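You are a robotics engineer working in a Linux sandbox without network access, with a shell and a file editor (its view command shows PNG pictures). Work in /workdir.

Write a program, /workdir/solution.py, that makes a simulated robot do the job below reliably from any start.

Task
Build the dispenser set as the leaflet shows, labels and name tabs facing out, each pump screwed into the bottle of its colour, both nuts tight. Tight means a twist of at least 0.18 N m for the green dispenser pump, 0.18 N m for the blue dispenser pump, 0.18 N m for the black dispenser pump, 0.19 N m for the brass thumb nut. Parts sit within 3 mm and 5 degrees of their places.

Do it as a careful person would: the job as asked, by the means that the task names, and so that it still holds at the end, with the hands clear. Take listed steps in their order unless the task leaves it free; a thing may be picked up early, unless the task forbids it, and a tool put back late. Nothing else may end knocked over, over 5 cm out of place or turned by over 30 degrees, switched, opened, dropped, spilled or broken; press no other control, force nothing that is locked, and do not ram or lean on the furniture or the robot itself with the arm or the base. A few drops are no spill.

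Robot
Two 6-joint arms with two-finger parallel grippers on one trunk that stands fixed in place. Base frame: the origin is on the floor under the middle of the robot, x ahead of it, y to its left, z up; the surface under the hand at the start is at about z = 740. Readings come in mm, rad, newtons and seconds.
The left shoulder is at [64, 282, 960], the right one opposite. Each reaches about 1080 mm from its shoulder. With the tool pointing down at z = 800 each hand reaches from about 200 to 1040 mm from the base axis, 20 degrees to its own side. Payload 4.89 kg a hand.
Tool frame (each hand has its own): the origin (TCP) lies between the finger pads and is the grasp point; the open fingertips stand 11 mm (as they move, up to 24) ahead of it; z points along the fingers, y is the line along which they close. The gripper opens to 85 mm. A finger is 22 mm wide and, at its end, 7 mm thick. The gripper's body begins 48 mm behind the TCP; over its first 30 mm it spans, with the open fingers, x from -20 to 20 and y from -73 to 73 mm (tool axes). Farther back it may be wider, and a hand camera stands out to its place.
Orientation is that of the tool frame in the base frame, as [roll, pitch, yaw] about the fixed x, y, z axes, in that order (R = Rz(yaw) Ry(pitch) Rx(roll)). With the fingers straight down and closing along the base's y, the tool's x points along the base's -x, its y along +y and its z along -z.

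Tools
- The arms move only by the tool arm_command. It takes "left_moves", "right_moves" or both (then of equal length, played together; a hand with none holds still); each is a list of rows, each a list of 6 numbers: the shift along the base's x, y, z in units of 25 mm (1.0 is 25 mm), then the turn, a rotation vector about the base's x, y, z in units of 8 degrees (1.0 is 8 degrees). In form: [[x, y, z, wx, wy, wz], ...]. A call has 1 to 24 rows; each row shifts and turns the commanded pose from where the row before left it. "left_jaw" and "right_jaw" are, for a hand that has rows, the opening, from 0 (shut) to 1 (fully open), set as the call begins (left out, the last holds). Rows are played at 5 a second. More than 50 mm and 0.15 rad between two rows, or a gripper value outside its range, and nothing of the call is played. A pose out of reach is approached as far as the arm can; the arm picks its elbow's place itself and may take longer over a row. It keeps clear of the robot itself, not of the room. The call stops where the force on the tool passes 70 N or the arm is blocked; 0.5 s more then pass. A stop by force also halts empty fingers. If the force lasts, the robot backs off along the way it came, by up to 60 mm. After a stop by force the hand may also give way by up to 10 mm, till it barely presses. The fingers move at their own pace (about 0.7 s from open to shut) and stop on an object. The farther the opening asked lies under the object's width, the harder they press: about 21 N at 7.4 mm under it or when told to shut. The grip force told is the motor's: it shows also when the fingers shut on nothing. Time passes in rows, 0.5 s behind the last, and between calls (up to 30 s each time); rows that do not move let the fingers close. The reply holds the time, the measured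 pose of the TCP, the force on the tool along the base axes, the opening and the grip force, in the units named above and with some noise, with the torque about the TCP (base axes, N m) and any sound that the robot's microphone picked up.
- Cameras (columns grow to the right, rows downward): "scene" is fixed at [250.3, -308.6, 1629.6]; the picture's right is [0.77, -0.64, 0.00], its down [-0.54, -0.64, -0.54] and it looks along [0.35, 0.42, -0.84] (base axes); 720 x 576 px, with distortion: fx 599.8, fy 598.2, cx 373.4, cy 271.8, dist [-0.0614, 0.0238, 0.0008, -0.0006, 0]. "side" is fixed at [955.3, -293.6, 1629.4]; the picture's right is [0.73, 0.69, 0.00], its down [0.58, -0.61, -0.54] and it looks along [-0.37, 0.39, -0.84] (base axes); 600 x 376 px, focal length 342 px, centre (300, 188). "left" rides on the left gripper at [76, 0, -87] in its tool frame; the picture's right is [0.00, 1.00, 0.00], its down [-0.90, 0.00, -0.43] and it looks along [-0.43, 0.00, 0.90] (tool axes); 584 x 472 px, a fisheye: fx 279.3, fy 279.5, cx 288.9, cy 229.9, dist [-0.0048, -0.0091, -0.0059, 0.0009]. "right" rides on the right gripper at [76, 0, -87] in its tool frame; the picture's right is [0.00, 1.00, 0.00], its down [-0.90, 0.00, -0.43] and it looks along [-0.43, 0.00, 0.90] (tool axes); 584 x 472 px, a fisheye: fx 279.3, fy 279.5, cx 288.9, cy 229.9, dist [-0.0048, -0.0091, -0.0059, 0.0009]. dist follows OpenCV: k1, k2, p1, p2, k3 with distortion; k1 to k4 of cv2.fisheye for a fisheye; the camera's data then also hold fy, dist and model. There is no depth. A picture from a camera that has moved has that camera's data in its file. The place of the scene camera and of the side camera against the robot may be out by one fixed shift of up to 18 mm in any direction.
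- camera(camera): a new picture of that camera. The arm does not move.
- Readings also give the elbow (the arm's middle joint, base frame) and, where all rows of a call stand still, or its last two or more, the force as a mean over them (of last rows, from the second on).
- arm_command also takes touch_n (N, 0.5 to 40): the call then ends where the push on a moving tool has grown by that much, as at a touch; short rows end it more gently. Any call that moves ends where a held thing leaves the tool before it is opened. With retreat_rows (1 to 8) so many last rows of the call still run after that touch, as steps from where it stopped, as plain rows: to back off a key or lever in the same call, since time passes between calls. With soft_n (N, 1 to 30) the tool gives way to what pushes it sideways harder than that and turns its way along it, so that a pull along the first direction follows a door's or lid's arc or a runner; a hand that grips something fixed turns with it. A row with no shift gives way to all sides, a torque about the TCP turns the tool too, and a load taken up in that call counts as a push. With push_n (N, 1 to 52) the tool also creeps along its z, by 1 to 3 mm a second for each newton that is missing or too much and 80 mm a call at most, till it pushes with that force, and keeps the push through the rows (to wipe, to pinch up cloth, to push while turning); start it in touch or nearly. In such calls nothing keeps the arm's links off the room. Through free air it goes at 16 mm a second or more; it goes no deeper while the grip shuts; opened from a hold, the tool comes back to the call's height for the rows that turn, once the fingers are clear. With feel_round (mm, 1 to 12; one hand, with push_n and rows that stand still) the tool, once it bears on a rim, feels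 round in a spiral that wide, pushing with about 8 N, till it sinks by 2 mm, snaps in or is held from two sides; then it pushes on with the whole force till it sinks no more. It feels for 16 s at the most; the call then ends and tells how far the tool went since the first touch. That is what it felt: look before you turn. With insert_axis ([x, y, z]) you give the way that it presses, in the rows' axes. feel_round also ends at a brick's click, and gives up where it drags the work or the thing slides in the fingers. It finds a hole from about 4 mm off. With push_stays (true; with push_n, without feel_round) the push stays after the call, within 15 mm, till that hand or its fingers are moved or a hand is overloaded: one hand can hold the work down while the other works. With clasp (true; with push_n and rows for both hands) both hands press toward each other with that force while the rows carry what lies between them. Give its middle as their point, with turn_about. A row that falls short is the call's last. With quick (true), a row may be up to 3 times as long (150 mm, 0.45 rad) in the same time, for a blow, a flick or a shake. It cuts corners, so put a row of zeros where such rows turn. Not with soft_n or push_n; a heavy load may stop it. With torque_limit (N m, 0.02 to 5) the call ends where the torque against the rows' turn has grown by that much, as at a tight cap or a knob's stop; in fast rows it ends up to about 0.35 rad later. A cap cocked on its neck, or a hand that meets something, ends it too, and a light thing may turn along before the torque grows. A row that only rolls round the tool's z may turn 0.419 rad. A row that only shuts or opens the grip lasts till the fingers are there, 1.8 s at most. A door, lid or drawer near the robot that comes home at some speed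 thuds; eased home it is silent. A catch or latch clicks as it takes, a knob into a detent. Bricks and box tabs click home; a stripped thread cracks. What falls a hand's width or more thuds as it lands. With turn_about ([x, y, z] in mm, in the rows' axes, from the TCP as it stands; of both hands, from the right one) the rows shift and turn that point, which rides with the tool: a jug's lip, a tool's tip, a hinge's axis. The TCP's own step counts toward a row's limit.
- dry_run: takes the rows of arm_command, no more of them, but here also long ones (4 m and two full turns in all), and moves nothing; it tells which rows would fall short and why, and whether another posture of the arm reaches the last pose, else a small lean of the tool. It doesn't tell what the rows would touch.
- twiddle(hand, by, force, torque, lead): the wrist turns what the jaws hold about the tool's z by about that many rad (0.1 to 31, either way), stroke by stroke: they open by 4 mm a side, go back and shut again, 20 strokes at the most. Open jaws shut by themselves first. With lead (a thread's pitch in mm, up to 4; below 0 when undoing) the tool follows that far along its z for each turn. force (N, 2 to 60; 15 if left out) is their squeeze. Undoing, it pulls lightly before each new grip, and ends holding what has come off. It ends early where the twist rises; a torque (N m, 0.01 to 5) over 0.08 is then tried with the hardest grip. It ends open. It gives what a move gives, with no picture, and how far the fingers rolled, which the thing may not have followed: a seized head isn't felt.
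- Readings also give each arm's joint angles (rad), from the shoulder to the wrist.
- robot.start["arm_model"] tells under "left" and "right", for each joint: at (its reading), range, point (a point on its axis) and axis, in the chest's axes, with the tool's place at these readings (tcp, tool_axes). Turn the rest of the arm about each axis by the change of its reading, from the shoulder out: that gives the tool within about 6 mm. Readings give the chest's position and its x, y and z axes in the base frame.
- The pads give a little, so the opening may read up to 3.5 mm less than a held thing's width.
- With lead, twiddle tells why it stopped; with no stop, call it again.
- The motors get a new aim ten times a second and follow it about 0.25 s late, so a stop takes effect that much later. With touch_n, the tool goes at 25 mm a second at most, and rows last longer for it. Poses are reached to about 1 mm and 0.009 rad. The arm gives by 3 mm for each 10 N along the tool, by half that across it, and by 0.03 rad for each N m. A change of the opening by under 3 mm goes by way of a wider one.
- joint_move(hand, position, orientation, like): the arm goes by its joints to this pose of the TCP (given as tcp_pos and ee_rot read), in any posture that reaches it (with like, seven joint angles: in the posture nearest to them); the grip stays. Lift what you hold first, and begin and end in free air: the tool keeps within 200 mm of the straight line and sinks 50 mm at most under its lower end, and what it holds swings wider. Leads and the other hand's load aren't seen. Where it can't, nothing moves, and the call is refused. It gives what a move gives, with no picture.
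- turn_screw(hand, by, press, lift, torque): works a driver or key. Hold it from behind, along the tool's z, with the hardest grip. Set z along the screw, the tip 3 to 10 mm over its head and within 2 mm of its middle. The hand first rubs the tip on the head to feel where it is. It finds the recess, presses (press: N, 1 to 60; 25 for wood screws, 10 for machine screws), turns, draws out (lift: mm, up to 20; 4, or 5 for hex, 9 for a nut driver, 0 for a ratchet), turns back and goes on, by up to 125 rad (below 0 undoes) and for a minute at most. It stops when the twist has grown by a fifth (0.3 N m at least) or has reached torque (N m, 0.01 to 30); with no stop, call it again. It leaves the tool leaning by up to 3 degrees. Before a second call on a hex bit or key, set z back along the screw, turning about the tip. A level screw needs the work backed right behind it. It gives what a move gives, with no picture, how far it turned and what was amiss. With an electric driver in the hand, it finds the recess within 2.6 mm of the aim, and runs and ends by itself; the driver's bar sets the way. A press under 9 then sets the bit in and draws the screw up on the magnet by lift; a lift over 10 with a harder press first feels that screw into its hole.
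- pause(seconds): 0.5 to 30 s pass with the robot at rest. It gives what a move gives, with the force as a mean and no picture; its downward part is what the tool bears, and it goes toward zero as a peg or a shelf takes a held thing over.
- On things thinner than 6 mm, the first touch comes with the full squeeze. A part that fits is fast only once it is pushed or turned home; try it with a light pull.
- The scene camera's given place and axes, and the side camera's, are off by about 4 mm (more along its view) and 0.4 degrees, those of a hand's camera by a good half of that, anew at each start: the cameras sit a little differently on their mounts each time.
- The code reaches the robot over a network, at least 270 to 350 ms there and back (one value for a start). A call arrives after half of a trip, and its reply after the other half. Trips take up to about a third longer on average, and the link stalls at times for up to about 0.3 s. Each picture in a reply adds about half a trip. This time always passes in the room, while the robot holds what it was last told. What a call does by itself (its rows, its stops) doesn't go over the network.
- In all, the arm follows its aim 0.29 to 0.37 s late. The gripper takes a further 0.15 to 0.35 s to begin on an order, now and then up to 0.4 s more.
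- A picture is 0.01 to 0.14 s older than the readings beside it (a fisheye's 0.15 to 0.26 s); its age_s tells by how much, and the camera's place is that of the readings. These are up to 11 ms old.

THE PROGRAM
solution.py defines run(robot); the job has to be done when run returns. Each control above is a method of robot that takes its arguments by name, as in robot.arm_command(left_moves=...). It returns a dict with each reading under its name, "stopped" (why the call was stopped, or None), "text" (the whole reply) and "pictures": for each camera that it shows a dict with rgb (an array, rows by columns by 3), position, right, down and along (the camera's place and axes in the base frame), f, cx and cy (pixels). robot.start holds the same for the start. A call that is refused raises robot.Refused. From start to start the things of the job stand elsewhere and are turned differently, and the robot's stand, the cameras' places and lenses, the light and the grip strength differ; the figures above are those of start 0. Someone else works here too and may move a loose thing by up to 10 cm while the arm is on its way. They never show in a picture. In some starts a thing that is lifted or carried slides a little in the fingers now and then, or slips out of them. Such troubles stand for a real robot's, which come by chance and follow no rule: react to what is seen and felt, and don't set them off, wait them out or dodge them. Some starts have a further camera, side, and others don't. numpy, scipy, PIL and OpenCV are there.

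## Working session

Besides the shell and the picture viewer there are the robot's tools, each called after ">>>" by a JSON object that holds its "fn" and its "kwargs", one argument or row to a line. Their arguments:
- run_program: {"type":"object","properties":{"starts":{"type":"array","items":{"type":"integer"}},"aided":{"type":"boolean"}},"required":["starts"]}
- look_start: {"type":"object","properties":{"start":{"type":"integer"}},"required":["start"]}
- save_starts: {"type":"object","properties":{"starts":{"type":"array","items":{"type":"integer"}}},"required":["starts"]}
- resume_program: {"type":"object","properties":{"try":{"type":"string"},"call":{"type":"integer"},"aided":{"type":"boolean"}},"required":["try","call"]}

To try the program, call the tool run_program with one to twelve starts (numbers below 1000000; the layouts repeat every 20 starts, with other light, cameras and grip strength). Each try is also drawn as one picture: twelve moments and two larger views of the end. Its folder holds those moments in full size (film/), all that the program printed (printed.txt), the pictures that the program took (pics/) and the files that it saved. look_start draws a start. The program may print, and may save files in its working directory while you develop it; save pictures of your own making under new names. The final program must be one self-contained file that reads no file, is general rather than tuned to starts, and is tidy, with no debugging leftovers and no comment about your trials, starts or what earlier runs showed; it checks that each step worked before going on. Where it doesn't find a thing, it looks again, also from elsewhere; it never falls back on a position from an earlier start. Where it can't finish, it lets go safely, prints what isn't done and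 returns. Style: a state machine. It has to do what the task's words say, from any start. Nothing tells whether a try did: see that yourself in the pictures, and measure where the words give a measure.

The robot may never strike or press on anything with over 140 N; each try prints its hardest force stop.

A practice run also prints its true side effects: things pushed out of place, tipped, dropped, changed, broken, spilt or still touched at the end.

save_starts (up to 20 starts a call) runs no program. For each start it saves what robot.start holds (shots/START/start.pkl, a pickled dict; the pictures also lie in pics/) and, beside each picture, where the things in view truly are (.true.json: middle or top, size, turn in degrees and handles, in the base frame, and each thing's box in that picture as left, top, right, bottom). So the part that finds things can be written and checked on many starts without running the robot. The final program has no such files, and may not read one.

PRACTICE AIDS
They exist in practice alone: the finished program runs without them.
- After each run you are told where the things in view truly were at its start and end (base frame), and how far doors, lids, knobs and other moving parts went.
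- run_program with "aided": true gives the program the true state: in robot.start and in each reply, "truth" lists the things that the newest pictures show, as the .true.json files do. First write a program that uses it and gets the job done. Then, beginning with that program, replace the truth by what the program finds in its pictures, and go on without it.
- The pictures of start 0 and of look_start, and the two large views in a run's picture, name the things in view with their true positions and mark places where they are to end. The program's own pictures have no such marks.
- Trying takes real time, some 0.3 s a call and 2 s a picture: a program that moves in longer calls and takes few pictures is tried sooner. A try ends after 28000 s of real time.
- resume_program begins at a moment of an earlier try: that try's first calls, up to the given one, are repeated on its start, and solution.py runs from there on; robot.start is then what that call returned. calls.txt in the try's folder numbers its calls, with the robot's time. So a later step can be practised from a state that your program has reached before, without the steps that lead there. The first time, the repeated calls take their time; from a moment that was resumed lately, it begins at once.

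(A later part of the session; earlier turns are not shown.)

```bash
cd /workdir && cat src/80_job.py | tail -c +28900; cat src/70_finding.py; cat src/40_parts.py
```

```text
s)
            if not self.sits(part, seen):
                part.finished = False
            elif isinstance(part, Bottle) and abs(wrap(seen.yaw - part.goal.yaw)) > 3.5:
                self.bench.partner(part, Pump).finished = False
        return State.CHOOSE

    # ---- RECOVER: back off, and try again with a fresh look ----

    def recover(self):
        arm, part = self.arm, self.part
        if not part:
            arm.move(arm.aim.at_height(arm.parking.p[2]), arm.parking)
            return State.SURVEY
        if self.hold and arm.grip(0) > 1:
            return self.keep_load()
        if self.hold:
            part.pose, part.last_seen = None, (arm.pose @ self.hold).at(part.core)
            self.hold, self.set_nudged = None, True
        part.measured = False
        arm.grip(arm.opening + LETTING_GO)
        arm.feel(-45 * arm.aim.R[:, 2], 10, speed=25)
        self.travel(arm.parking)
        if self.set_nudged:
            self.measure_set()
        return State.CHOOSE

    def keep_load(self):
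        """The part is still in the fingers, maybe only just. Have it set down, if there is a spot for it."""
        arm, part, take = self.arm, self.part, self.transfer
        if not self.holding(take.grasp.width):
            self.hold = self.hold.shifted(-part.sag * arm.aim.R[2])
        clear = (take.target @ self.hold.inv()).p[2] + max(part.lift, OVER_THE_TARGET)
        arm.move(arm.aim.at_height(max(clear, arm.aim.p[2] + 5)), speed=40)
        take = take._replace(grasp=take.grasp._replace(pose=self.hold.inv(), width=round(arm.opening)))
        self.transfer = self.bench.into_the_open(part, arm.aim @ self.hold, [take]) or take
        return State.PLACE if part.is_near(self.transfer.target, part.set_on) else State.SET_DOWN

    # ---- the end: empty hands, out of the way, and a word on what is left ----

    def finish(self):
        for deed in (self.put_load_down, self.withdraw) if self.bench else ():
            try:
                deed()
            except (Setback, self.robot.Refused) as trouble:
                print(f"END: {trouble}")
        left = [part.name for part in self.bench.parts if not part.finished] if self.bench else ["everything"]
        print(f"Not done: {', '.join(left)}." if left else "The dispenser set is built.")

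    def put_load_down(self):
        if self.hold and self.recover() is State.SET_DOWN:
            self.set_down()

    def withdraw(self):
        arm = self.arm
        if self.hold:
            arm.feel((self.bench.table - arm.aim.p[2]) * Z, 4, speed=25)
            self.let_go()
        arm.grip(arm.opening + LETTING_GO)
        self.travel(arm.parking)


def run(robot):
    Job(robot).run()
# --------------------------------------------------------------------------
# Finding the parts in pictures
# --------------------------------------------------------------------------

def sight_base(views, near, radius, askew):
    """The best fit of the base within a radius of a point. Its row of pockets also fits one pocket off."""
    guesses = search(base_edges(16), disc(near, radius, 6), range(-askew, askew + 1, 4), views, 3.6)
    fits = [Fit(base_edges(8), guess @ Pose(pockets * POCKET_PITCH * Y), views, [10, 10, 0, 0, 0, 5])
            for guess in guesses for pockets in range(-2, 3)]
    return max(fits, key=lambda fit: fit.quality * fit.expected, default=None)


def fit_level(part, guess, views, reaches=(6, 4, 2.5, 2), rise=0):
    """A part fitted without tilting it: it may have slid and turned, and be off in height by about the rise."""
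    return Fit(part.edges_at(guess), guess, views, [4, 4, rise, 0, 0, 10], reaches)


def fit_free(part, guess, views, play=1.0):
    """A part fitted in all directions; play scales how far it may be from the guess."""
    spread = play * np.array([3, 3, 3, 3, 3, 0 if isinstance(part, Nut) else 8])
    return Fit(part.edges_at(guess), guess, views, spread, (8, 5, 3, 2, 2), frame=guess)


def unclaimed(bench, part, cores):
    """Those of the places for a part's core where no other part is, and none of the neighbours' things."""
    for solid in NEIGHBOURS:
        cores = cores[solid.distance(bench.base.inv().at(cores) * [1, 1, 0] + Z) > 0]
    for other in bench.parts:
        for solid in other.solids if other.pose and other is not part else ():
            cores = cores[solid.moved(other.pose).distance(cores) > (11 if other.colour == part.colour else 0)]
    return cores


def candidates(bench, part, views, cores):
    """Those of the places for a part's core where it seems to be, and can be."""
    cores = unclaimed(bench, part, part.likely(cores, views))
    for solid in bench.fixtures:
        cores = cores[solid.distance(cores) > 0]
    return cores


def standing(bench, part, views, ground):
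    """Fits of a part that stands upright, as it does where it is stored, over any of these points of the table."""
    fits = []
    for height in part.heights:
        cores = candidates(bench, part, views, ground + height * Z + part.core)
        edges = part.edges_at(level(0, 0, bench.table + height))[::int(part.grain) // 2 + 1]
        for guess in search(edges, cores - part.core, part.yaws, views, 0.6 * part.grain, 4):
            near = [view for view in views if view.shows(guess.at(part.core), 0.7 * part.grain)]
            turns = np.array([0, -0.5, 0.5]) * (part.yaws[1] - part.yaws[0]) if len(part.yaws) > 1 else [0]
            if len(near) > 1:
                tries = [fit_level(part, guess.turned(angle * Z), near) for angle in turns]
                fits.append(max(tries, key=lambda fit: fit.quality))
    return fits


def tumbled(bench, part, views, ground):
    """Fits of a part that lies any way up and on anything, over any of these points of the table."""
    random, origin = np.random.default_rng(0), Pose(-part.core)
    cores = (ground[:, None] + np.outer(np.arange(3, 180, part.grain), Z)).reshape(-1, 3)
    cores = candidates(bench, part, views, cores)
    for solid in bench.leaflets():
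        cores = cores[(solid.distance(cores) > 0) | (cores[:, 2] < bench.table + 28)]
    if not len(cores):
        return []
    resting = np.c_[np.tile([0, 90], 2500), random.uniform(0, 360, 5000)]
    axes = np.vstack([Rotation.from_euler("xz", resting, degrees=True).as_matrix(),
                      Rotation.from_quat(random.normal(size=(7000, 4))).as_matrix()])
    edges = part.edges[::int(part.grain) // 2 + 1].moved(origin)
    poses = [fit_free(part, guess @ origin, views, 2).pose
             for guess in climb(edges, random.choice(cores, len(axes)), axes, views, 0.7 * part.grain, 6)]
    borne = [pose for pose in poses if clearance(balls(pose.at(part.skin), 10), bench.supports(part), 0) < 0]
    return [squared(bench, part, pose, views) for pose in borne if len(unclaimed(bench, part, pose.at([part.core])))]


def squared(bench, part, pose, views):
    """A fit with the part standing straight or lying flat, on the table if that is near; unless it clearly leans."""
    free = fit_free(part, part.right_way_round(pose, views, part.pose or Pose()), views)
    pose = free.pose.turned(wrap(free.pose.tilt, 90) * unit(np.cross(free.pose.R[:, 2], Z)), free.pose.at(part.core))
    pose = fit_level(part, pose, views, rise=3).pose
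    gap = part.bottom(pose) - bench.table
    fit = fit_level(part, pose.shifted(-gap * Z) if abs(gap) < 2.5 else pose, views)
    return fit if fit.quality > free.quality - 0.1 else free


def convincing(fits):
    """Those of the fits that are worth a closer look, the best first."""
    return sorted((fit for fit in fits if fit.best_quality > 0.45), key=lambda fit: -fit.best_quality)


def sightings(bench, part, views, ground):
    """A few poses, all different, in which the views seem to show a part over these points of the table."""
    poses = []
    for fit in convincing(standing(bench, part, views, ground) + tumbled(bench, part, views, ground)):
        if all(length(fit.pose.at(part.core) - pose.at(part.core)) > 30 for pose in poses):
            poses.append(fit.pose)
    return poses[:3]


def measure(bench, part, views):
    """The pose of a part from close views of where it is thought to be, or None if they don't show it."""
    ground = disc(np.r_[part.pose.at(part.core)[:2], bench.table], 50, part.grain)
    odd = tumbled(bench, part, views, ground) + [squared(bench, part, part.pose, views)]
    usual = standing(bench, part, views, ground)
    fit = max(usual + odd, key=lambda fit: (fit.quality + fit.best_quality) / 2 + 0.1 * (fit in usual))
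    if fit.best_quality < 0.6 or fit.doubt[:2].max() > 1.5:
        return None
    return part.right_way_round(fit.pose, views, part.pose)


def hold_in(view, part, hold):
    """How a part sits in the fingers: as it was taken, unless the view shows that it slid."""
    pose = view.tool @ hold
    pads = view.tool @ Pose(15 * Z)
    fits = [Fit(part.edges, pose.turned(swing * pads.R[:, 1], pads.p), [view], [3, 1, 3, 1, 4, 1], (12, 8, 5, 3, 2, 2),
                frame=pads) for swing in (0, -12, 12, -24, 24, -36, 36)]
    fit = max(fits, key=lambda fit: fit.quality + 0.3 * (fit is fits[0]))
    if fit.quality < 0.5:
        return hold
    before, now = (way.at(fit.matches[0].point) for way in (pose, fit.pose))
    slides = length(view.project(now) - view.project(before)) * length(before - view.pose.p) / view.focal[0]
    return view.tool.inv() @ fit.pose if np.percentile(slides, 35) > 2.2 else hold


# --------------------------------------------------------------------------
# The parts. A part's frame has its origin under its middle, x along its length and its label on -y.
# --------------------------------------------------------------------------

# pose: the tool in the part's frame; opening: of the fingers on their way there.
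Grasp = namedtuple("Grasp", "pose width opening cost")


def pinch(point, depth, yaw, lean, width, opening, cost=0.0):
    """A grasp at a point of the part, with the fingertips going past it by a depth."""
    pose = Pose(point, pointing_down(yaw, lean)).nudged([0, 0, depth - fingertip(width), 0, 0, 0])
    return Grasp(pose, width, opening, cost)


def rolled(grasps, rolls):
    return [grasp._replace(pose=grasp.pose @ level(0, 0, 0, roll)) for grasp in grasps for roll in rolls]


def either_way(grasps):
    """These grasps, with the camera on either side."""
    return rolled(grasps, (0, 180))


def facing(pose, view):
    """The direction from a part to a camera, in the part's frame."""
    return unit(pose.inv().at(view.pose.p))


class Part:
    """What is known of one part. The subclasses describe each kind:

    solids   its shape
    stand    the shape of what it is stored in
    heights  how high over the table it stands: where it is stored, and elsewhere
    yaws     the turns at which it is searched for
    grain    the step in which it is searched for
    core     a point of it, with its colour showing within a halo of that from any side
    socket   how much of its foot is hidden once it is put in
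    grasps   the ways to hold it for putting it in
    rescues  further ways to hold it, for when it has fallen
    spins    the turns about its z that leave it the same
    flips    the axes about which a half turn leaves its edges the same
    sag      how far it can slide down or droop in the fingers and still be held
    entry    how far over where it is set on it is clear of the set
    sunk     how far over where it is set on it has found its way in
    guides   the points of it that have to find their way in
    pitch    the pitch of its thread, which runs over an angle of thread
    turning  the grasp for screwing it, which may be taken at several yaws
    """

    stand = ()
    heights = (0,)
    grain = 4.0
    socket = 0.0
    sag = 0.0
    spins = (0,)
    flips = (X, Y, Z)
    guides = ((0, 0, 0),)
    pitch, thread = 0.0, 0.0

    def __init__(self, name, colour, base, place):
        self.name, self.colour = name, colour
        self.goal, self.table = base @ level(*place, -90), base.p[2]
        self.pose = None
        self.measured = False
        self.last_seen = None
        self.stored_at = None
        self.in_the_way = False
        self.failed_takes = []
        self.dead_ends = []
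        self.taken = False
        self.seated = False
        self.turned = 0.0
        self.tight = False
        self.finished = False
        self.lift = max(self.entry + 5 + self.sag, 22)
        self.skin = np.vstack([np.r_[solid.block(), skin(solid.block(), 8)] for solid in self.solids])
        self.edges, self.sunken_edges = self.edges_above(0.5), self.edges_above(self.socket)

    @property
    def set_on(self):
        """Where it is let go of: its goal, or the start of its thread."""
        return self.goal.turned(self.thread * Z).shifted(self.pitch * self.thread / 360 * Z)

    def seen_at(self, pose):
        """Keep where it has been seen. Till it is first taken, its stand is with it."""
        self.pose, self.last_seen = pose, pose.at(self.core)
        if not self.taken and pose.tilt < 3 and abs(pose.p[2] - self.table - self.heights[0]) < 3:
            self.stored_at = pose

    def failures(self, tool):
        """How often it could not be taken with the tool about there."""
        return sum(length(tool.step_to(failed)) < 25 for failed in self.failed_takes)

    def is_doubtful(self, pose):
        """Whether what is seen there could not be taken, time and again: it may be a look-alike."""
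        return sum(length(pose.at(self.core) - place) < 60 for place in self.dead_ends) > 1

    def top(self, pose):
        return pose.at(self.skin)[:, 2].max()

    def bottom(self, pose):
        return pose.at(self.skin)[:, 2].min()

    def is_near(self, pose, place):
        """Whether the part is about at a place, whichever way round."""
        return bool(place) and length(pose.at(self.middle) - place.at(self.middle)) < 6

    @property
    def middle(self):
        heights = self.edges.point[:, 2]
        return (heights.min() + heights.max()) / 2 * Z

    def solids_at(self, pose):
        return [solid.moved(pose) for solid in self.solids]

    def edges_at(self, pose):
        return self.sunken_edges if length(pose.p - self.goal.p) < 6 else self.edges

    def rescues_at(self, pose):
        return self.rescues

    def ways_to_sit(self):
        """How it may sit after it has been put in."""
        return [self.pose]

    def likely(self, cores, views):
        """Those of the places for its core at which most views show the part's colour."""
        shown = np.array([view.shows(cores, 0.6 * self.grain) for view in views])
        votes = (shown & np.array([view.gaps(cores, self.colour) <= self.halo for view in views])).sum(0)
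        return cores[(votes >= 2) & (votes > 0.4 * shown.sum(0))]

    def evidence(self, pose, views):
        """How much speaks for a pose against its flips."""
        return -pose.tilt

    def right_way_round(self, pose, views, expected):
        """The pose or that flip of it which the views speak for; failing that, the one nearest to what is expected."""
        ways = [pose] + [pose.turned(180 * pose.R @ axis, pose.at(self.middle)) for axis in self.flips]
        return max(ways, key=lambda way: self.evidence(way, views) + 0.03 * np.trace(way.R.T @ expected.R))


class Bottle(Part):
    BAND = (24.8, 19.6)
    solids = (Solid(24.5, 19, (0, 106), 18), Solid(13, 13, (106, 128), 13))
    yaws = (0, 60, 120)
    core, halo = 84 * Z, 22
    grasps = [pinch([0, 0, 82 + abs(lean) / 6], 8, yaw, lean, 38, opening, abs(lean - 2) + (58 - opening))
              for yaw in (0, 180) for lean in range(-48, 49, 12) for opening in (58, 48)]
    rescues = either_way([pinch(z * Z, depth, yaw, lean, width, width + room, abs(z - 66) / 2 + 28 - room - depth)
                          for yaw, width in ((0, 38), (90, 49)) for lean in range(-135, 136, 15)
                          for z in (66, 86, 44, 22) for depth, room in ((8, 20), (8, 10), (1, 10))]
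                         + [pinch(119 * Z, 3, yaw, lean, 24, opening, 98 - opening) for yaw in range(0, 360, 15)
                            for lean, opening in ((90, 38), (90, 30), (60, 30))])
    sag, entry, sunk = 32.0, 33.0, 8.0

    @property
    def askew(self):
        """By how much its label is turned from the front."""
        return wrap(self.pose.yaw - self.goal.yaw)

    def edges_above(self, z):
        band = oval(*self.BAND, np.arange(0, 360, 7.5))
        return (border(band, 88.3, Z, self.colour) + border(band, 79.8, -Z, self.colour)
                + flanks(band, (81, 84, 87), self.colour))

    def stripe(self):
        """The lower edge of the stripe that heads the label."""
        return border(oval(*self.BAND, np.arange(-135, -44, 7.5)), 74.3, -Z, self.colour)

    def labelled_edges(self):
        """The band and the label's stripe, whose ends tell the bottle's yaw."""
        sides = np.repeat([-1, 1], 8)
        points, normals = oval(*self.BAND, 52.5 * sides - 90)
        heights = np.outer(np.tile(np.linspace(75.4, 76.2, 8), 2), Z)
        ends = Edges(points + heights, Z, np.cross(Z, normals) * sides[:, None], normals, NO_FACE, self.colour)
        return self.edges + self.stripe() + ends

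    def evidence(self, pose, views):
        """The label's stripe tells the front, and the glass walls tell which end is the foot."""
        def share(edges, reach):
            matches = [Match(edges, pose, view, reach) for view in views]
            return sum(match.hits(pose, 0.6 * reach) - 0.2 * match.expected for match in matches)

        walls = flanks(oval(*self.BAND, np.arange(0, 360, 5)), range(6, 50, 4), "glass")
        return share(self.stripe(), 2) + share(walls, 6) if pose.tilt < 135 else -np.inf

    def right_way_round(self, pose, views, expected):
        pose = super().right_way_round(pose, views, expected)
        return Fit(self.labelled_edges(), pose, views, [2, 2, 0, 0, 0, 8], frame=pose).pose


class Bar(Part):
    solids = (Solid(143, 24, (0, 4)),)
    stand = (Solid((-107, -95), 32, (-24, 0)), Solid((95, 107), 32, (-24, 0)), Solid(100, 5, (-24, -10)))
    heights, yaws, grain = (14, 0), range(0, 180, 6), 7.0
    core = 2 * Z
    grasps = [pinch(2 * Z, depth, 0, lean, 48, 64, abs(lean) + 9 - depth)
              for lean in (-15, 0, 15) for depth in (9, 5, 1.5)]
    rescues = [pinch([x, 0, 2], depth, 0, 0, 48, 55, abs(x) - depth) for x in (-20, 0, 20) for depth in (5, 1.5)]
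    spins = (0, 180)
    entry, sunk = 23.0, 6.0
    guides = ((POST_Y, 0, 0), (-POST_Y, 0, 0))

    def edges_above(self, z):
        edges = slab(rectangle(142.8, 23.7, 7), 0, 4, self.colour)
        points, normals = circle(16.8, 23)
        for x in (-POCKET_PITCH, 0, POCKET_PITCH):
            edges += slab((points + x * X, -normals), 0, 4, self.colour)
        return edges

    def likely(self, cores, views):
        """Steel has no colour of its own, so the bar is told by its middle hole."""
        hole = rim(circle(16.8, 12), 2 * Z, self.colour)
        return cores[np.argsort(-contrast(hole, cores, np.eye(3), views, 4))[:150]]


class Nut(Part):
    solids = (Solid(13.5, 13.5, (4, 14), 13.5), Solid(7, 7, (0, 4), 7))
    yaws = (0,)
    core, halo = 10 * Z, 5
    grasps = [pinch(7 * Z, depth - abs(lean) / 14, 0, lean, 27, opening, abs(lean) + (43 - opening))
              for lean in range(-28, 29, 7) for opening, depth in ((43, 4), (34, 1.5))]
    rescues = either_way([pinch([x, 0, z], depth, 0, lean, 27, opening, 43 - opening) for opening in (43, 34)
                          for x, z, depth, lean in ((0, 10, 3, 45), (0, 9, 5, 70), (0, 9, 6, 90), (0, 9, 5, 110),
                                                    (3.5, 2.5, 3, 135), (0, 8, 1, 160), (0, 8, 4, 180))]
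                         + [pinch([x, 0, z], 0, 0, lean, 14, 20, 40)
                            for x, z, lean in ((0, 3.5, 180), (9, -2, 150), (8, -4, 135), (5.5, -6, 120))]
                         + rolled([pinch(7 * Z, -2, 0, 90, 14, 21, 20), pinch(9 * Z, -8.5, 0, 90, 10, 22, 40)], [90]))
    spins = range(0, 360, 10)
    entry, sunk = 10.0, 3.0
    pitch, thread = 1.0, 2160.0
    turning, turning_yaws = pinch(7 * Z, 3.5, 0, 0, 27, 37), range(0, 360, 30)

    def edges_above(self, z):
        return slab(circle(12.8, 36), 3.9, 13.8, self.colour) + flanks(circle(12.8, 72), (6, 9, 12), self.colour)

    def evidence(self, pose, views):
        """Its top is plain. The boss under it shows from below by its shading, and from the side by its colour."""
        face = np.vstack([circle(radius, 24)[0] for radius in np.arange(5.5, 10)])
        plane = face + Z
        signs = []
        for view in views:
            up = facing(pose, view)[2]
            if abs(up) > 0.7:
                grey = sample(view.smooth, view.project(pose.at(face + 14 * (up > 0) * Z))).mean(1) + 1e-3
                shading = (grey - plane @ np.linalg.pinv(plane) @ grey).std() / grey.mean()
                signs.append(np.sign(up) * (1 - shading / 0.07))
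            elif abs(up) < 0.45:
                boss = sample(view.smooth, view.project(pose.at(circle(6.5, 24)[0] + 0.5 * Z)))
                signs.append(is_coloured(boss, self.colour).mean())
        return np.median(signs) if signs else 0


class Pump(Part):
    """Its frame lies under the collar, with x along the nozzle."""

    solids = (Solid(14, 14, (0, 17), 14), Solid(6, 6, (-22, 33), 6), Solid(10, 10, (33, 48), 10),
              Solid((0, 32), 5, (38, 48), 4), Solid(2.5, 2.5, (-108, 0), 2.5))
    stand = (Solid(29, 36, (-115, 0)), Solid(45, 36, (-115, -111)))
    heights, yaws = (115,), range(0, 360, 20)
    core, halo = 8 * Z, 9
    grasps = [pinch(9 * Z, depth, yaw, lean, 28, 41, abs(lean)) for yaw in (0, 180)
              for lean, depth in ((0, 3.5), (-12, 3.5), (12, 3.5), (-22, 3), (22, 3), (-32, 1.5), (32, 1.5))]
    flips = ()
    entry, sunk = 127.0, 5.0
    pitch, thread = 3.0, 536.0
    turning, turning_yaws = pinch(9 * Z, 3.5, 0, 0, 28, 39), (0, 180)

    def edges_above(self, z):
        return (slab(circle(13.6, 36), 1.6, 15.2, self.colour) + flanks(circle(13.6, 72), (4, 8, 12), self.colour)
                + slab(teardrop(8.9, 26.5, 3.1, 2), 43.5, 46.7, self.colour))

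    def ways_to_sit(self):
        """Till it is screwed on, it may be cocked, with its collar on the rim of the neck."""
        cocked = [self.pose.turned(angle * self.pose.R[:, 1]).shifted(5 * Z) for angle in (-9, 9)]
        return [self.pose] + cocked * (not self.turned)

    def rescues_at(self, pose):
        """It may lie on any side, and is taken from the upper one: round its collar, across it, or by its tube."""
        grasps = []
        for yaw in heading(-pose.R[2]) + np.arange(-48, 49, 12):
            grasps += [pinch(9 * Z, depth, yaw, lean, 28, opening, 41 - opening) for opening in (41, 35)
                       for lean, depth in ((0, 3.5), (45, 2.5), (65, 4), (90, 5), (115, 4), (135, 2.5))]
            grasps += rolled([pinch(8.5 * Z, -8, yaw, 90, 16.5, 24, 60)], [90])
            grasps += [pinch(z * Z, 3 - abs(lean - 90) / 15, yaw, lean, 4.5, 9 - z // 8, -z)
                       for z in (-45, -70, -95) for lean in (55, 75, 90, 105, 120, 140)]
        return either_way(grasps)


class Trough(Part):
    solids = (Solid(110, 18, (0, 2.5)), Solid((-110, -107), 18, (0, 16)), Solid((107, 110), 18, (0, 16)),
              Solid(110, (-18, -15), (0, 16)), Solid(110, (15, 18), (0, 16)))
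    yaws, grain = range(0, 180, 6), 7.0
    core, halo, socket = 8 * Z, 16, 6.0
    grasps = [pinch([108.6, 0, 12], 3.4, yaw, 18, 3, 20) for yaw in (90, 270)]
    rescues = ([pinch([x, 0, 9], 4, 0, 0, 35.5, 50, abs(x)) for x in (-50, 0, 50)]
               + either_way(pinch([108.6, 6 * side, 13], 0, 90 * side, 45, 3, 20) for side in (-1, 1)))
    spins = (0, 180)
    sag, entry, sunk = 16.0, 13.0, 2.5
    guides = ((110, 0, 0), (-110, 0, 0))

    def edges_above(self, z):
        return slab(rectangle(109.7, 17.7, 4), z, 14.9, self.colour)


class Tab(Part):
    solids = (Solid(27, 2.5, (0, 28)),)
    stand = (Solid(36, 20, (-5, 9)),)
    heights, yaws = (5, 0), range(-180, 0, 12)
    core, halo, socket = 19 * Z, 5, 8.5
    grasps = [pinch(20 * Z, depth, 90, lean, 54, 68, abs(lean - 15))
              for lean, depth in ((15, 6), (22, 5), (30, 4), (0, 8))]
    rescues = either_way([pinch([0, side * y, z], depth, 90, side * lean, 54, opening, 68 - opening)
                          for side in (-1, 1) for opening in (68, 60)
                          for y, z, depth, lean in ((0, 20, 6, 15), (-6.9, 13, 1.2, 45), (0, 14, 1.5, 90),
                                                    (-6.9, 15, 1.2, 135), (0, 8, 6, 165))]
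                         + rolled([pinch(14 * Z, 1.5, 90, lean, 28, 36, 20) for lean in (-90, 90)], [90])
                         + [pinch([x, 0, z], 0, 0, lean, 5, 16, 30) for x in (-17, 0, 17) for z in (9, 19)
                            for lean in range(0, 360, 45)])
    entry, sunk = 14.0, 3.0

    def edges_above(self, z):
        colour = "gloss" if self.colour == "black" and z == self.socket else self.colour
        return (slab(rectangle(26.6, 2.55, 3), z, 27.3, colour)
                + flanks((corners((-26.6, 26.6), (-2.5, 2.5), [0]), None), (13, 16, 19, 22, 25), colour))

    def edges_at(self, pose):
        in_its_stand = abs(self.bottom(pose) - self.table - self.heights[0]) < 2
        return self.sunken_edges if in_its_stand and pose.tilt < 20 else super().edges_at(pose)

    def evidence(self, pose, views):
        """The name is lettered across the upper half of its front."""
        rows = pose.at(corners(np.arange(-20, 20, 0.5), [-2.5], (17.5, 19, 20.5)))
        total = 0.0
        for view in views:
            if facing(pose, view)[1] < -0.35:
                grey = sample(view.smooth, view.project(rows)).mean(1).reshape(-1, 3)
                total += min((grey - cv2.blur(grey, (1, 15))).std() / (grey.mean() + 0.05) / 0.035, 3) - 1
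        return total


def leaflet_parts(base):
    """All parts with their goals, in the order of the leaflet."""
    row = (("black", -POCKET_PITCH), ("blue", 0), ("green", POCKET_PITCH))
    return ([Bottle(f"{colour} bottle", colour, base, (0, y, 6)) for colour, y in row]
            + [Bar("locking bar", "steel", base, (0, 0, 114))]
            + [Nut(f"{side} nut", "brass", base, (0, y, 118)) for side, y in (("left", POST_Y), ("right", -POST_Y))]
            + [Pump(f"{colour} pump", colour, base, (0, y, 120)) for colour, y in row]
            + [Trough("drip trough", "black", base, (TROUGH_X, 0, 26))]
            + [Tab(f"{colour} name tab", colour, base, (SLOT_X, y, 22)) for colour, y in row])
```

```bash
cd /workdir && cat src/60_bench.py src/30_shapes.py
```

```text
# --------------------------------------------------------------------------
# The bench: what stands where, and how a hand gets past it
# --------------------------------------------------------------------------

# way_in: from the grasp to where the hand comes down, if it has to go the rest along its fingers.
Transfer = namedtuple("Transfer", "arm grasp source target cost way_in")
Drag = namedtuple("Drag", "arm tool shift")

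LETTING_GO = 6
ARMS_APART = 40
YAWS = (-90, -135, -45, 180, 0, 135, 45, 90)

# In the base's frame: the table, the base, its posts, the wall, and the neighbours' things on both sides.
TABLE = Solid(2000, 2000, (-100, 0))
PLINTH = (Solid((-92, -65), 146, (0, BASE_TOP)), Solid((-65, -29), 146, (0, 26)), Solid((-29, 32), 146, (0, BASE_TOP)),
          Solid((-65, -29), (-146, -111), (0, BASE_TOP)), Solid((-65, -29), (111, 146), (0, BASE_TOP)))
POSTS = tuple(Solid(radius, radius, (0, top), radius, level(0, y, 0))
              for y in (-POST_Y, POST_Y) for radius, top in ((6, 114), (3, 130)))
WALL = Solid((300, 500), 2000, 2000)
NEIGHBOURS = (Solid((-150, 300), (480, 2000), (0, 110)), Solid((-250, 300), (-2000, -490), (0, 40)))
FIXTURES = (TABLE, *PLINTH, *POSTS, WALL, *NEIGHBOURS)
WORK_AREA = ((-350, 170), (-500, 460))
WELL_ON_THE_TABLE = Solid((-270, 60), (-420, 380), 1000)

# Sideways shifts by which a way may leave its start, and from which it may come to its end.
DEPARTURES = (-70 * X, -140 * X, -210 * X, 110 * Y, -110 * Y)
ARRIVALS = (-70 * X, -140 * X, 110 * Y, -110 * Y, 110 * (Y - X), 110 * (-Y - X))


def quarter_turns(pose):
    """How often a part has to be tipped to get on its feet."""
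    return int((pose.tilt + 70) // 90)


def stairs(arm, track, raised, toll, most):
    """A level track, stepping over what is in its way, and its toll. None if it is blocked or too dear."""
    last, total = raised(track[0]) or track[0], 0.0
    way = [last]
    for a, b in zip(track, track[1:]):
        for pose in arm.line(a, b, 75):
            pose = raised(pose.at_height(max(last.p[2] - 40, a.p[2])))
            if not pose or total > most:
                return None
            if -1 < last.p[2] - pose.p[2] < 30:
                pose = pose.at_height(last.p[2])
            else:
                way += [min(last, pose, key=lambda end: end.p[2]).at_height(end.p[2]) for end in (last, pose)]
            last, total = pose, total + toll(pose) * length(last.step_to(pose))
        way.append(b.at_height(last.p[2]))
    return (way, total) if total < most else None


class Bench:
    def __init__(self, base, arms):
        self.base, self.arms = base, arms
        self.table = base.p[2]
        self.parts = leaflet_parts(base)
        self.fixtures = [solid.moved(base) for solid in FIXTURES]
        self.strays = []

    def move_base(self, base):
        """The base has slid, and with it the goals and all that sits in them. Gives that motion."""
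        motion, self.base = base @ self.base.inv(), base
        self.fixtures = [solid.moved(base) for solid in FIXTURES]
        for part in self.parts:
            part.goal = motion @ part.goal
            if part.seated:
                part.pose = motion @ part.pose
        return motion

    def partner(self, part, kind):
        return next(other for other in self.parts if isinstance(other, kind) and other.colour == part.colour)

    def leaflets(self):
        """Where leaflets may lean behind the base: not where a part has been seen, nor before one."""
        frame = self.base @ Pose([82, 0, 0], turn(30 * Y))
        places = [self.base.inv().at(part.stored_at.p) for part in self.parts if part.stored_at]
        gaps, front = [y for x, y, _ in places if x > 85], -4
        for points in ((frame.inv() @ part.pose).at(part.skin) for part in self.parts if part.taken and part.pose):
            if points[:, 0].max() < 45:
                front = max(front, points[:, 0].max())
            else:
                gaps.append(points[:, 1].mean())
        cuts = [-900] + [y + side for y in sorted(gaps) for side in (-85, 85)] + [900]
        spans = (span for span in zip(cuts[::2], cuts[1::2]) if span[0] < span[1])
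        return [Solid((front, 150), span, (0, 320), 0, frame) for span in spans]

    def solids(self, *without, in_its_turn=False):
        """All that is in the way but for some parts, now or when the turn of the first of them has come."""
        return self.supports(*without, in_its_turn=in_its_turn) + self.leaflets()

    def supports(self, *without, in_its_turn=False):
        """Those of the solids that something can rest on."""
        solids = self.fixtures + self.strays
        built = self.parts[:self.parts.index(without[0])] if in_its_turn else ()
        for part in self.parts:
            pose = part.goal if part in built and not part.seated else part.pose
            if part.stored_at:
                solids += [solid.moved(part.stored_at) for solid in part.stand]
            if pose and part not in without:
                solids += part.solids_at(pose)
        return solids

    def decoys(self, part):
        """The solids of the other parts that are of this one's colour all over."""
        return [solid.moved(other.pose) for other in self.parts for solid in other.solids
                if other.pose and other is not part and other.colour == part.colour and not isinstance(other, Bottle)]

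    def room(self, arm, tool, hand, solids, enough):
        """How far an arm, with these balls for its hand, keeps off the solids and the other arm."""
        other = self.arms[arm is self.arms[0]]
        limbs, hand = arm.limbs(tool), np.c_[tool.at(hand[:, :3]), hand[:, 3]]
        own = np.vstack([limbs, balls(hand[::20, :3], 20)])
        foreign = np.vstack([other.limbs(other.parking), balls([other.parking.at(-80 * Z)], 125)])
        apart = (length(own[:, None, :3] - foreign[:, :3]) - own[:, 3:] - foreign[:, 3]).min()
        return min(apart - ARMS_APART, clearance(hand, solids, enough), clearance(limbs[11:], solids, enough))

    def can_descend(self, arm, tool, opening, rise, solids):
        """Whether the hand can come down to a pose from that far above it."""
        poses = (backed_off(tool, z) for z in np.linspace(0, rise, int(rise / 15) + 2))
        return (arm.reaches(tool) and arm.reaches(backed_off(tool, rise))
                and all(self.room(arm, pose, hand_balls(opening), solids, 1.0) >= 0 for pose in poses))

    def hazard(self, point, solids):
        """How bad it would be to lose a load at a point: it is best carried low, over the open table."""
        local = self.base.inv().at(point)
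        free = max(clearance(balls([[*point[:2], self.table + BASE_TOP]], 0), solids, 30), 0)
        return (local[2] + 20) * (3 - free / 15 + np.clip(WELL_ON_THE_TABLE.distance(local) / 10, 0, 20))

    def route(self, arm, target, hand, solids, lowest, toll=lambda pose: 0):
        """Poses to move through to a target, on the clear way whose poses cost the least toll."""
        start = arm.aim.at_height(max(arm.aim.p[2], lowest))
        end = target.at_height(start.p[2])
        firsts, lasts = ([pose, *filter(arm.reaches, map(pose.shifted, shifts))]
                         for pose, shifts in ((start, DEPARTURES), (end, ARRIVALS)))

        def raised(pose, wanted):
            """The pose, as much higher as it needs to keep off things. Near the way's ends less room will do."""
            for height in np.arange(pose.p[2], max(pose.p[2], self.table + 380) + 1, 20):
                pose = pose.at_height(height)
                ends = (tool.at_height(max(tool.p[2], height)) for tool in (start, target))
                needed = min(wanted, *(0.3 * length(pose.step_to(tool)) for tool in ends))
                if self.room(arm, arm.within_reach(pose), hand, solids, wanted) >= needed:
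                    return pose
            return None

        for wanted in (14.0, 7.0, 2.0):
            best, least, lift = None, np.inf, functools.partial(raised, wanted=wanted)
            for first, last in itertools.product(firsts, lasts):
                if least > 0:
                    best, least = stairs(arm, [start, first, last, end], lift, toll, least) or (best, least)
            if best:
                return best + [target]
        raise Setback(f"the {arm.side} hand has no clear way")

    def lookout(self, arm, point, distance, bearing, slant, screens):
        """A free pose from which a point is seen about as asked, past the screens, and how much was conceded."""
        solids, choices = self.solids(), []
        headings = (bearing, 0.75 * bearing, 0.5 * bearing, bearing + 35, bearing - 35)
        slants = (slant, slant + 12, slant - 15, slant + 25)
        for (i, bearing), (j, slant), k in itertools.product(enumerate(headings), enumerate(slants), range(3)):
            tool = viewpoint(point, distance + 40 * k, bearing, slant)
            line = balls(np.linspace(point, tool.at(CAMERA), 30)[3:], 9)
            choices.append((6 * i + 3 * j + k + 35 * (clearance(line, screens, 0) < 0), tool))
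        for conceded, tool in sorted(choices, key=lambda choice: choice[0]):
            if arm.reaches(tool) and self.room(arm, tool, hand_balls(85), solids, 15) >= 15:
                return tool, conceded
        return None, 70

    @staticmethod
    def spun(arm, part, pose, grasp):
        """A pose in all the spins in which the arm reaches that grasp, after their strain; the easiest first."""
        poses = [pose @ level(0, 0, 0, spin) for spin in part.spins]
        ways = [(arm.strain(pose @ grasp.pose), pose) for pose in poses]
        return sorted((way for way in ways if way[0] < np.inf), key=lambda way: way[0])

    @staticmethod
    def way_out(part, pose, solids):
        """The least shift along its tube after which a fallen pump can be lifted straight up."""
        if isinstance(part, Pump) and pose.tilt > 3:
            points, lifts = pose.at(part.skin[::2]), np.outer(np.arange(20, 130, 5), Z)
            untouched = [solid for solid in solids if solid.distance(points).min() > -3]
            for draw in sorted(range(-120 * (pose.tilt > 80), 141, 20), key=abs):
                shift = np.maximum(draw * pose.R[:, 2], [-np.inf, -np.inf, 0.15 * abs(draw)])
                drawn, lifted = (balls((points + way[:, None]).reshape(-1, 3), 0)
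                                 for way in (np.linspace(0, shift, 8), shift + lifts))
                if clearance(lifted, solids, 3) >= 3 and clearance(drawn, untouched, 0) > -4:
                    return shift
        return np.zeros(3)

    def reachable(self, part, pose, grasps):
        """For each grasp and arm, the takes of a part from a pose that are within reach. They have no target yet."""
        for grasp, arm in itertools.product(grasps, self.arms):
            yield [Transfer(arm, grasp, source, None, grasp.cost + strain + 20 * part.failures(source @ grasp.pose),
                            np.zeros(3)) for strain, source in self.spun(arm, part, pose, grasp)]

    def takes(self, part, pose, grasps, solids):
        """The takes in which the hand comes down on a part from above."""
        around, way_out = solids + part.solids_at(pose), self.way_out(part, pose, solids)
        for takes in self.reachable(part, pose, grasps):
            for take in takes:
                tool = take.source @ take.grasp.pose
                if (self.can_descend(take.arm, tool, take.grasp.opening, part.lift + 40, around)
                        and all(self.can_put(take.arm, part, tool.shifted(share * way_out), take.grasp.width, solids)
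                                for share in (1, 0.5) if way_out.any())):
                    yield take
                    break

    def tight_takes(self, part, solids):
        """The takes in which the hand goes into a tight spot along its fingers, brushing past things if need be."""
        around = solids + part.solids_at(part.pose)
        for take in itertools.chain(*self.reachable(part, part.pose, part.grasps + part.rescues_at(part.pose))):
            tool, hand = take.source @ take.grasp.pose, hand_balls(take.grasp.opening)
            way_in = -50 * tool.R[:, 2]
            gaps = (self.room(take.arm, tool.shifted(share * way_in), hand, around, 1) for share in (0, 0.2, 0.4, 0.7))
            gaps = list(itertools.takewhile(lambda gap: gap > -2.5, gaps))
            if len(gaps) == 4 and self.can_descend(take.arm, tool.shifted(way_in), take.grasp.opening, 90, around):
                yield take._replace(cost=take.cost - 30 * min(gaps), way_in=way_in)

    def can_put(self, arm, part, tool, width, solids):
        return self.can_descend(arm, tool.shifted(2.5 * Z), width + LETTING_GO, max(part.lift + 7, 55), solids)

    def transfer(self, part, takes, target, solids):
        """The easiest way to bring a part to a target with one of these takes, or None."""
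        ways = [take._replace(target=end, cost=take.cost + strain)
                for take in takes for strain, end in self.spun(take.arm, part, target, take.grasp)]
        return next((way for way in sorted(ways, key=lambda way: way.cost)
                     if self.can_put(way.arm, part, way.target @ way.grasp.pose, way.grasp.width, solids)), None)

    def delivery(self, part, pose):
        """The way to take an upright part, in its turn, straight to the set, or None.

        A pump is best set on as askew as its bottle stands: then its nozzle ends as the leaflet shows.
        """
        solids = self.solids(part, in_its_turn=True)
        takes = list(self.takes(part, pose, part.grasps, solids)) if pose.tilt < 3 else ()
        bottle = isinstance(part, Pump) and self.partner(part, Bottle)
        askew = bottle.askew if bottle and bottle.seated else 0
        return ((abs(askew) > 4 and self.transfer(part, takes, part.set_on.turned(askew * Z), solids))
                or self.transfer(part, takes, part.set_on, solids))

    def free_spots(self, part, attitudes, step):
        """Poses of a part on the open table, with its axes in any of these attitudes; from the middle outwards."""
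        solids = self.solids(part)[1:]
        for point, axes in itertools.product(disc(-200 * X, 400, step), attitudes):
            spot = Pose(point, axes) @ Pose(-part.skin.mean(0) * Z)
            spot = self.base @ spot.shifted(-part.bottom(spot) * Z)
            points = spot.at(part.skin[::3])
            on_the_table = -270 < point[0] < 0 and self.base.inv().at(points)[:, 0].min() > -300
            if on_the_table and clearance(balls(points, 0), solids, 22) >= 22:
                yield spot

    def spare_spots(self, part, quarters):
        """Poses in which a part can be set down for a while, tipped over by so many quarter turns.

        A tab is stood so that its name can be seen, which alone tells its top.
        """
        if part.stored_at and not quarters and not self.strays and isinstance(part, (Bar, Pump)):
            step = 20 if isinstance(part, Pump) else 180
            yield from (part.stored_at.turned(yaw * Z) for yaw in sorted(range(-180, 180, step), key=abs))
        yaws = YAWS[:8 if quarters == 1 else 5 if isinstance(part, Tab) else max(8 // len(part.spins), 1)]
        tips = (90, -90) if quarters == 1 and len(part.spins) == 1 else [90 * quarters]
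        if quarters or not isinstance(part, Pump):
            attitudes = [turn(yaw * Z) @ turn(tip * X) for yaw in yaws for tip in tips]
            yield from self.free_spots(part, attitudes, 45 if quarters else 30)

    def stopover(self, part, takes, most):
        """The way, with one of these takes, to a spare spot from which the part gets on: to the set, or by
        at most so many quarter turns to its feet. None if there is none."""
        for quarters in range(most + 1) if takes else ():
            ways = self.transfers(part, takes, self.spare_spots(part, quarters))
            for way in itertools.islice(ways, 10 if quarters else 40):
                beside = (way.target.turned(3 * side * Z, way.target.at(part.middle)).shifted(3 * side * (X + Y))
                          for side in (-1, 1))
                if all(self.detour(part, pose, quarters - 1) if quarters else self.delivery(part, pose)
                       for pose in beside):
                    return way
        return None

    def transfers(self, part, takes, spots):
        """The ways, with one of these takes, to the first of the spots."""
        solids = self.solids(part)
        return filter(None, (self.transfer(part, takes, spot, solids) for spot in itertools.islice(spots, 96)))

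    def into_the_open(self, part, pose, takes):
        """The way, with one of these takes, to a stopover, or else to put the part on a free spot as it lies."""
        spots = self.free_spots(part, [turn((yaw + 90) * Z) @ pose.R for yaw in YAWS], 45)
        return self.stopover(part, takes, max(quarter_turns(pose), 1)) or next(self.transfers(part, takes, spots), None)

    def detour(self, part, pose, most=None):
        """The way to take a part from a pose to a stopover, or None."""
        most = quarter_turns(pose) if most is None else most
        solids = self.solids(part)
        return (self.stopover(part, list(self.takes(part, pose, part.grasps, solids)), most)
                or self.stopover(part, list(self.takes(part, pose, part.rescues_at(pose), solids)), most))

    def extraction(self, part):
        """The way to draw a part out of a tight spot, or None."""
        return self.into_the_open(part, part.pose, list(self.tight_takes(part, self.solids(part))))

    @staticmethod
    def can_slide(points, track, solids, play):
        """Whether a part's points get through these shifts, given so much play to either side of each solid."""
        swept = (points[::2] + 2 * Z + track[:, None]).reshape(-1, 3)
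        lanes = [balls(swept + side * np.cross(Z, unit(track[0])), 0) for side in (-play, play)]
        return all(any(clearance(lane, [solid], 0) > -0.5 for lane in lanes) for solid in solids)

    def drags(self, part):
        """The ways to drag a lying part under shut fingers to where it can be taken, the clear and short ones first."""
        solids, points = self.solids(part), part.pose.at(part.skin)
        back = points[points[:, 2] > points[:, 2].max() - 2]
        for play, distance, bearing in itertools.product((3, 18), (20, 40, 70, 120, 180, 260), range(0, 360, 30)):
            way = turn(bearing * Z) @ self.base.R[:, 0]
            track = np.linspace(distance * way, 0, distance // 6)
            end = part.pose.shifted(0.8 * track[0])
            on_the_table = self.base.inv().at(end.at(part.core))[0] > -250
            if not on_the_table or not self.can_slide(points, track[:-1], solids[1:], play):
                continue
            spots = back.mean(0) + np.outer((0, 0.7), ((back - back.mean(0)) @ way).max() * way)
            tools = [pinch(spot, -abs(lean) / 5, heading(way) + yaw, lean, 0, 0).pose
                     for lean in (0, 12, -12, 25, -25) for spot in spots for yaw in range(0, 360, 90)]
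            drag = next((Drag(arm, tool, track[0]) for tool in tools for arm in self.arms
                         if all(self.can_descend(arm, tool.shifted(step), 0, 75, solids) for step in track)), None)
            if drag and any(self.takes(part, end, part.grasps + part.rescues_at(end), solids)):
                yield drag

    def would_be_hemmed_in(self, part):
        """Whether a part has to be moved aside before the parts ahead of it go in."""
        return bool(part.pose and not part.seated
                    and not any(self.takes(part, part.pose, part.grasps, self.solids(part, in_its_turn=True)))
                    and self.detour(part, part.pose))

    def mark_hindrance(self, part):
        """Tells whether a loose part that can be moved aside keeps the hands from this one, and marks it."""
        for other in self.parts:
            if other is not part and other.pose and not other.seated and length(other.pose.p - part.pose.p) < 200:
                takes = self.takes(part, part.pose, part.grasps + part.rescues_at(part.pose), self.solids(part, other))
                if any(takes) and self.detour(other, other.pose):
                    other.in_the_way = True
                    return True
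        return False


# --------------------------------------------------------------------------
# Shapes. An outline is a pair: points in the plane z = 0, and their outward normals.
# --------------------------------------------------------------------------

NO_FACE = np.zeros(3)


def bearings(angles):
    angles = np.radians(angles)
    return np.c_[np.cos(angles), np.sin(angles), 0 * angles]


def oval(half_x, half_y, angles):
    """The outline of an ellipse, where its normals have these headings."""
    normals, size = bearings(angles), [half_x, half_y, 0]
    return unit(normals * size) * size, normals


def circle(radius, count):
    return oval(radius, radius, np.arange(count) * 360 / count)


def rectangle(half_x, half_y, spacing, radius=0.0):
    """The outline of a rectangle with rounded corners."""
    points, normals = [], []
    for quarter in range(4):
        half_out, half_side = np.roll([half_x, half_y], quarter)
        axes = turn(90 * quarter * Z)
        straight = half_side - radius
        count = int(np.ceil(2 * straight / spacing))
        for side in (np.arange(count) + 0.5) / count * 2 * straight - straight:
            points.append(axes @ [half_out, side, 0])
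            normals.append(axes @ X)
        count = int(round(radius * np.pi / 2 / spacing))
        for normal in bearings((np.arange(count) + 0.5) / max(count, 1) * 90):
            points.append(axes @ ([half_out - radius, straight, 0] + radius * normal))
            normals.append(axes @ normal)
    return np.array(points), np.array(normals)


def teardrop(radius, tip_x, tip_radius, droop):
    """The outline of a pump's head, which sinks a little towards its tip."""
    share = np.linspace(0.1, 0.95, 9)
    share = np.r_[np.zeros(13), share, np.ones(5), share]
    normals = bearings(np.r_[np.arange(90, 271, 15), [283] * 9, np.arange(-60, 61, 30), [77] * 9])
    radii = radius + share * (tip_radius - radius) + 2 * share * (1 - share)
    return normals * radii[:, None] + np.outer(share, tip_x * X) - np.outer(share ** 2, droop * Z), normals


def rim(outline, middle, colour):
    """The edge of an opening in a level face."""
    points, normals = outline
    return Edges(points + middle, np.cross(Z, normals), normals, Z, NO_FACE, colour)


def border(outline, z, out, colour):
    """The upper or lower edge of what is printed round an upright prism."""
    points, normals = outline
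    return Edges(points + z * Z, np.cross(Z, normals), out, normals, NO_FACE, colour)


def slab(outline, bottom, top, colour):
    """The upper and lower edges of an upright prism, as far as they bound it in a view."""
    points, normals = outline
    lower, upper = (Edges(points + z * Z, np.cross(Z, normals), normals + 0.3 * face, face, normals, colour)
                    for z, face in ((bottom, -Z), (top, Z)))
    return lower + upper


def flanks(outline, heights, colour):
    """The upright lines that bound a prism in a view."""
    normals = np.tile(bearings(np.arange(5, 360, 10)), (len(heights), 1))
    points = outline[0][(outline[0] @ normals.T).argmax(0)] + np.outer(np.repeat(heights, 36), Z)
    return Edges(points, Z, normals, normals @ turn(5 * Z), normals @ turn(-5 * Z), colour)


# The base's frame lies on the table under the middle pocket; the name tabs are on its -x side.
BASE_TOP = 32.0
POCKET_PITCH = 72.0
POST_Y = 128.0
TROUGH_X = -47.0
SLOT_X = -78.0


@functools.cache
def base_edges(spacing):
    edges = slab(rectangle(61.9, 145.9, 2 * spacing), 0, BASE_TOP, "wood").moved(Pose(-30 * X))
    for y in (-POCKET_PITCH, 0, POCKET_PITCH):
        edges += rim(rectangle(19.85, 25.3, spacing, 16.3), [0, y, BASE_TOP], "shade")
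        edges += rim(rectangle(3.1, 27.6, spacing), [SLOT_X, y, BASE_TOP], "shade")
    return edges
```

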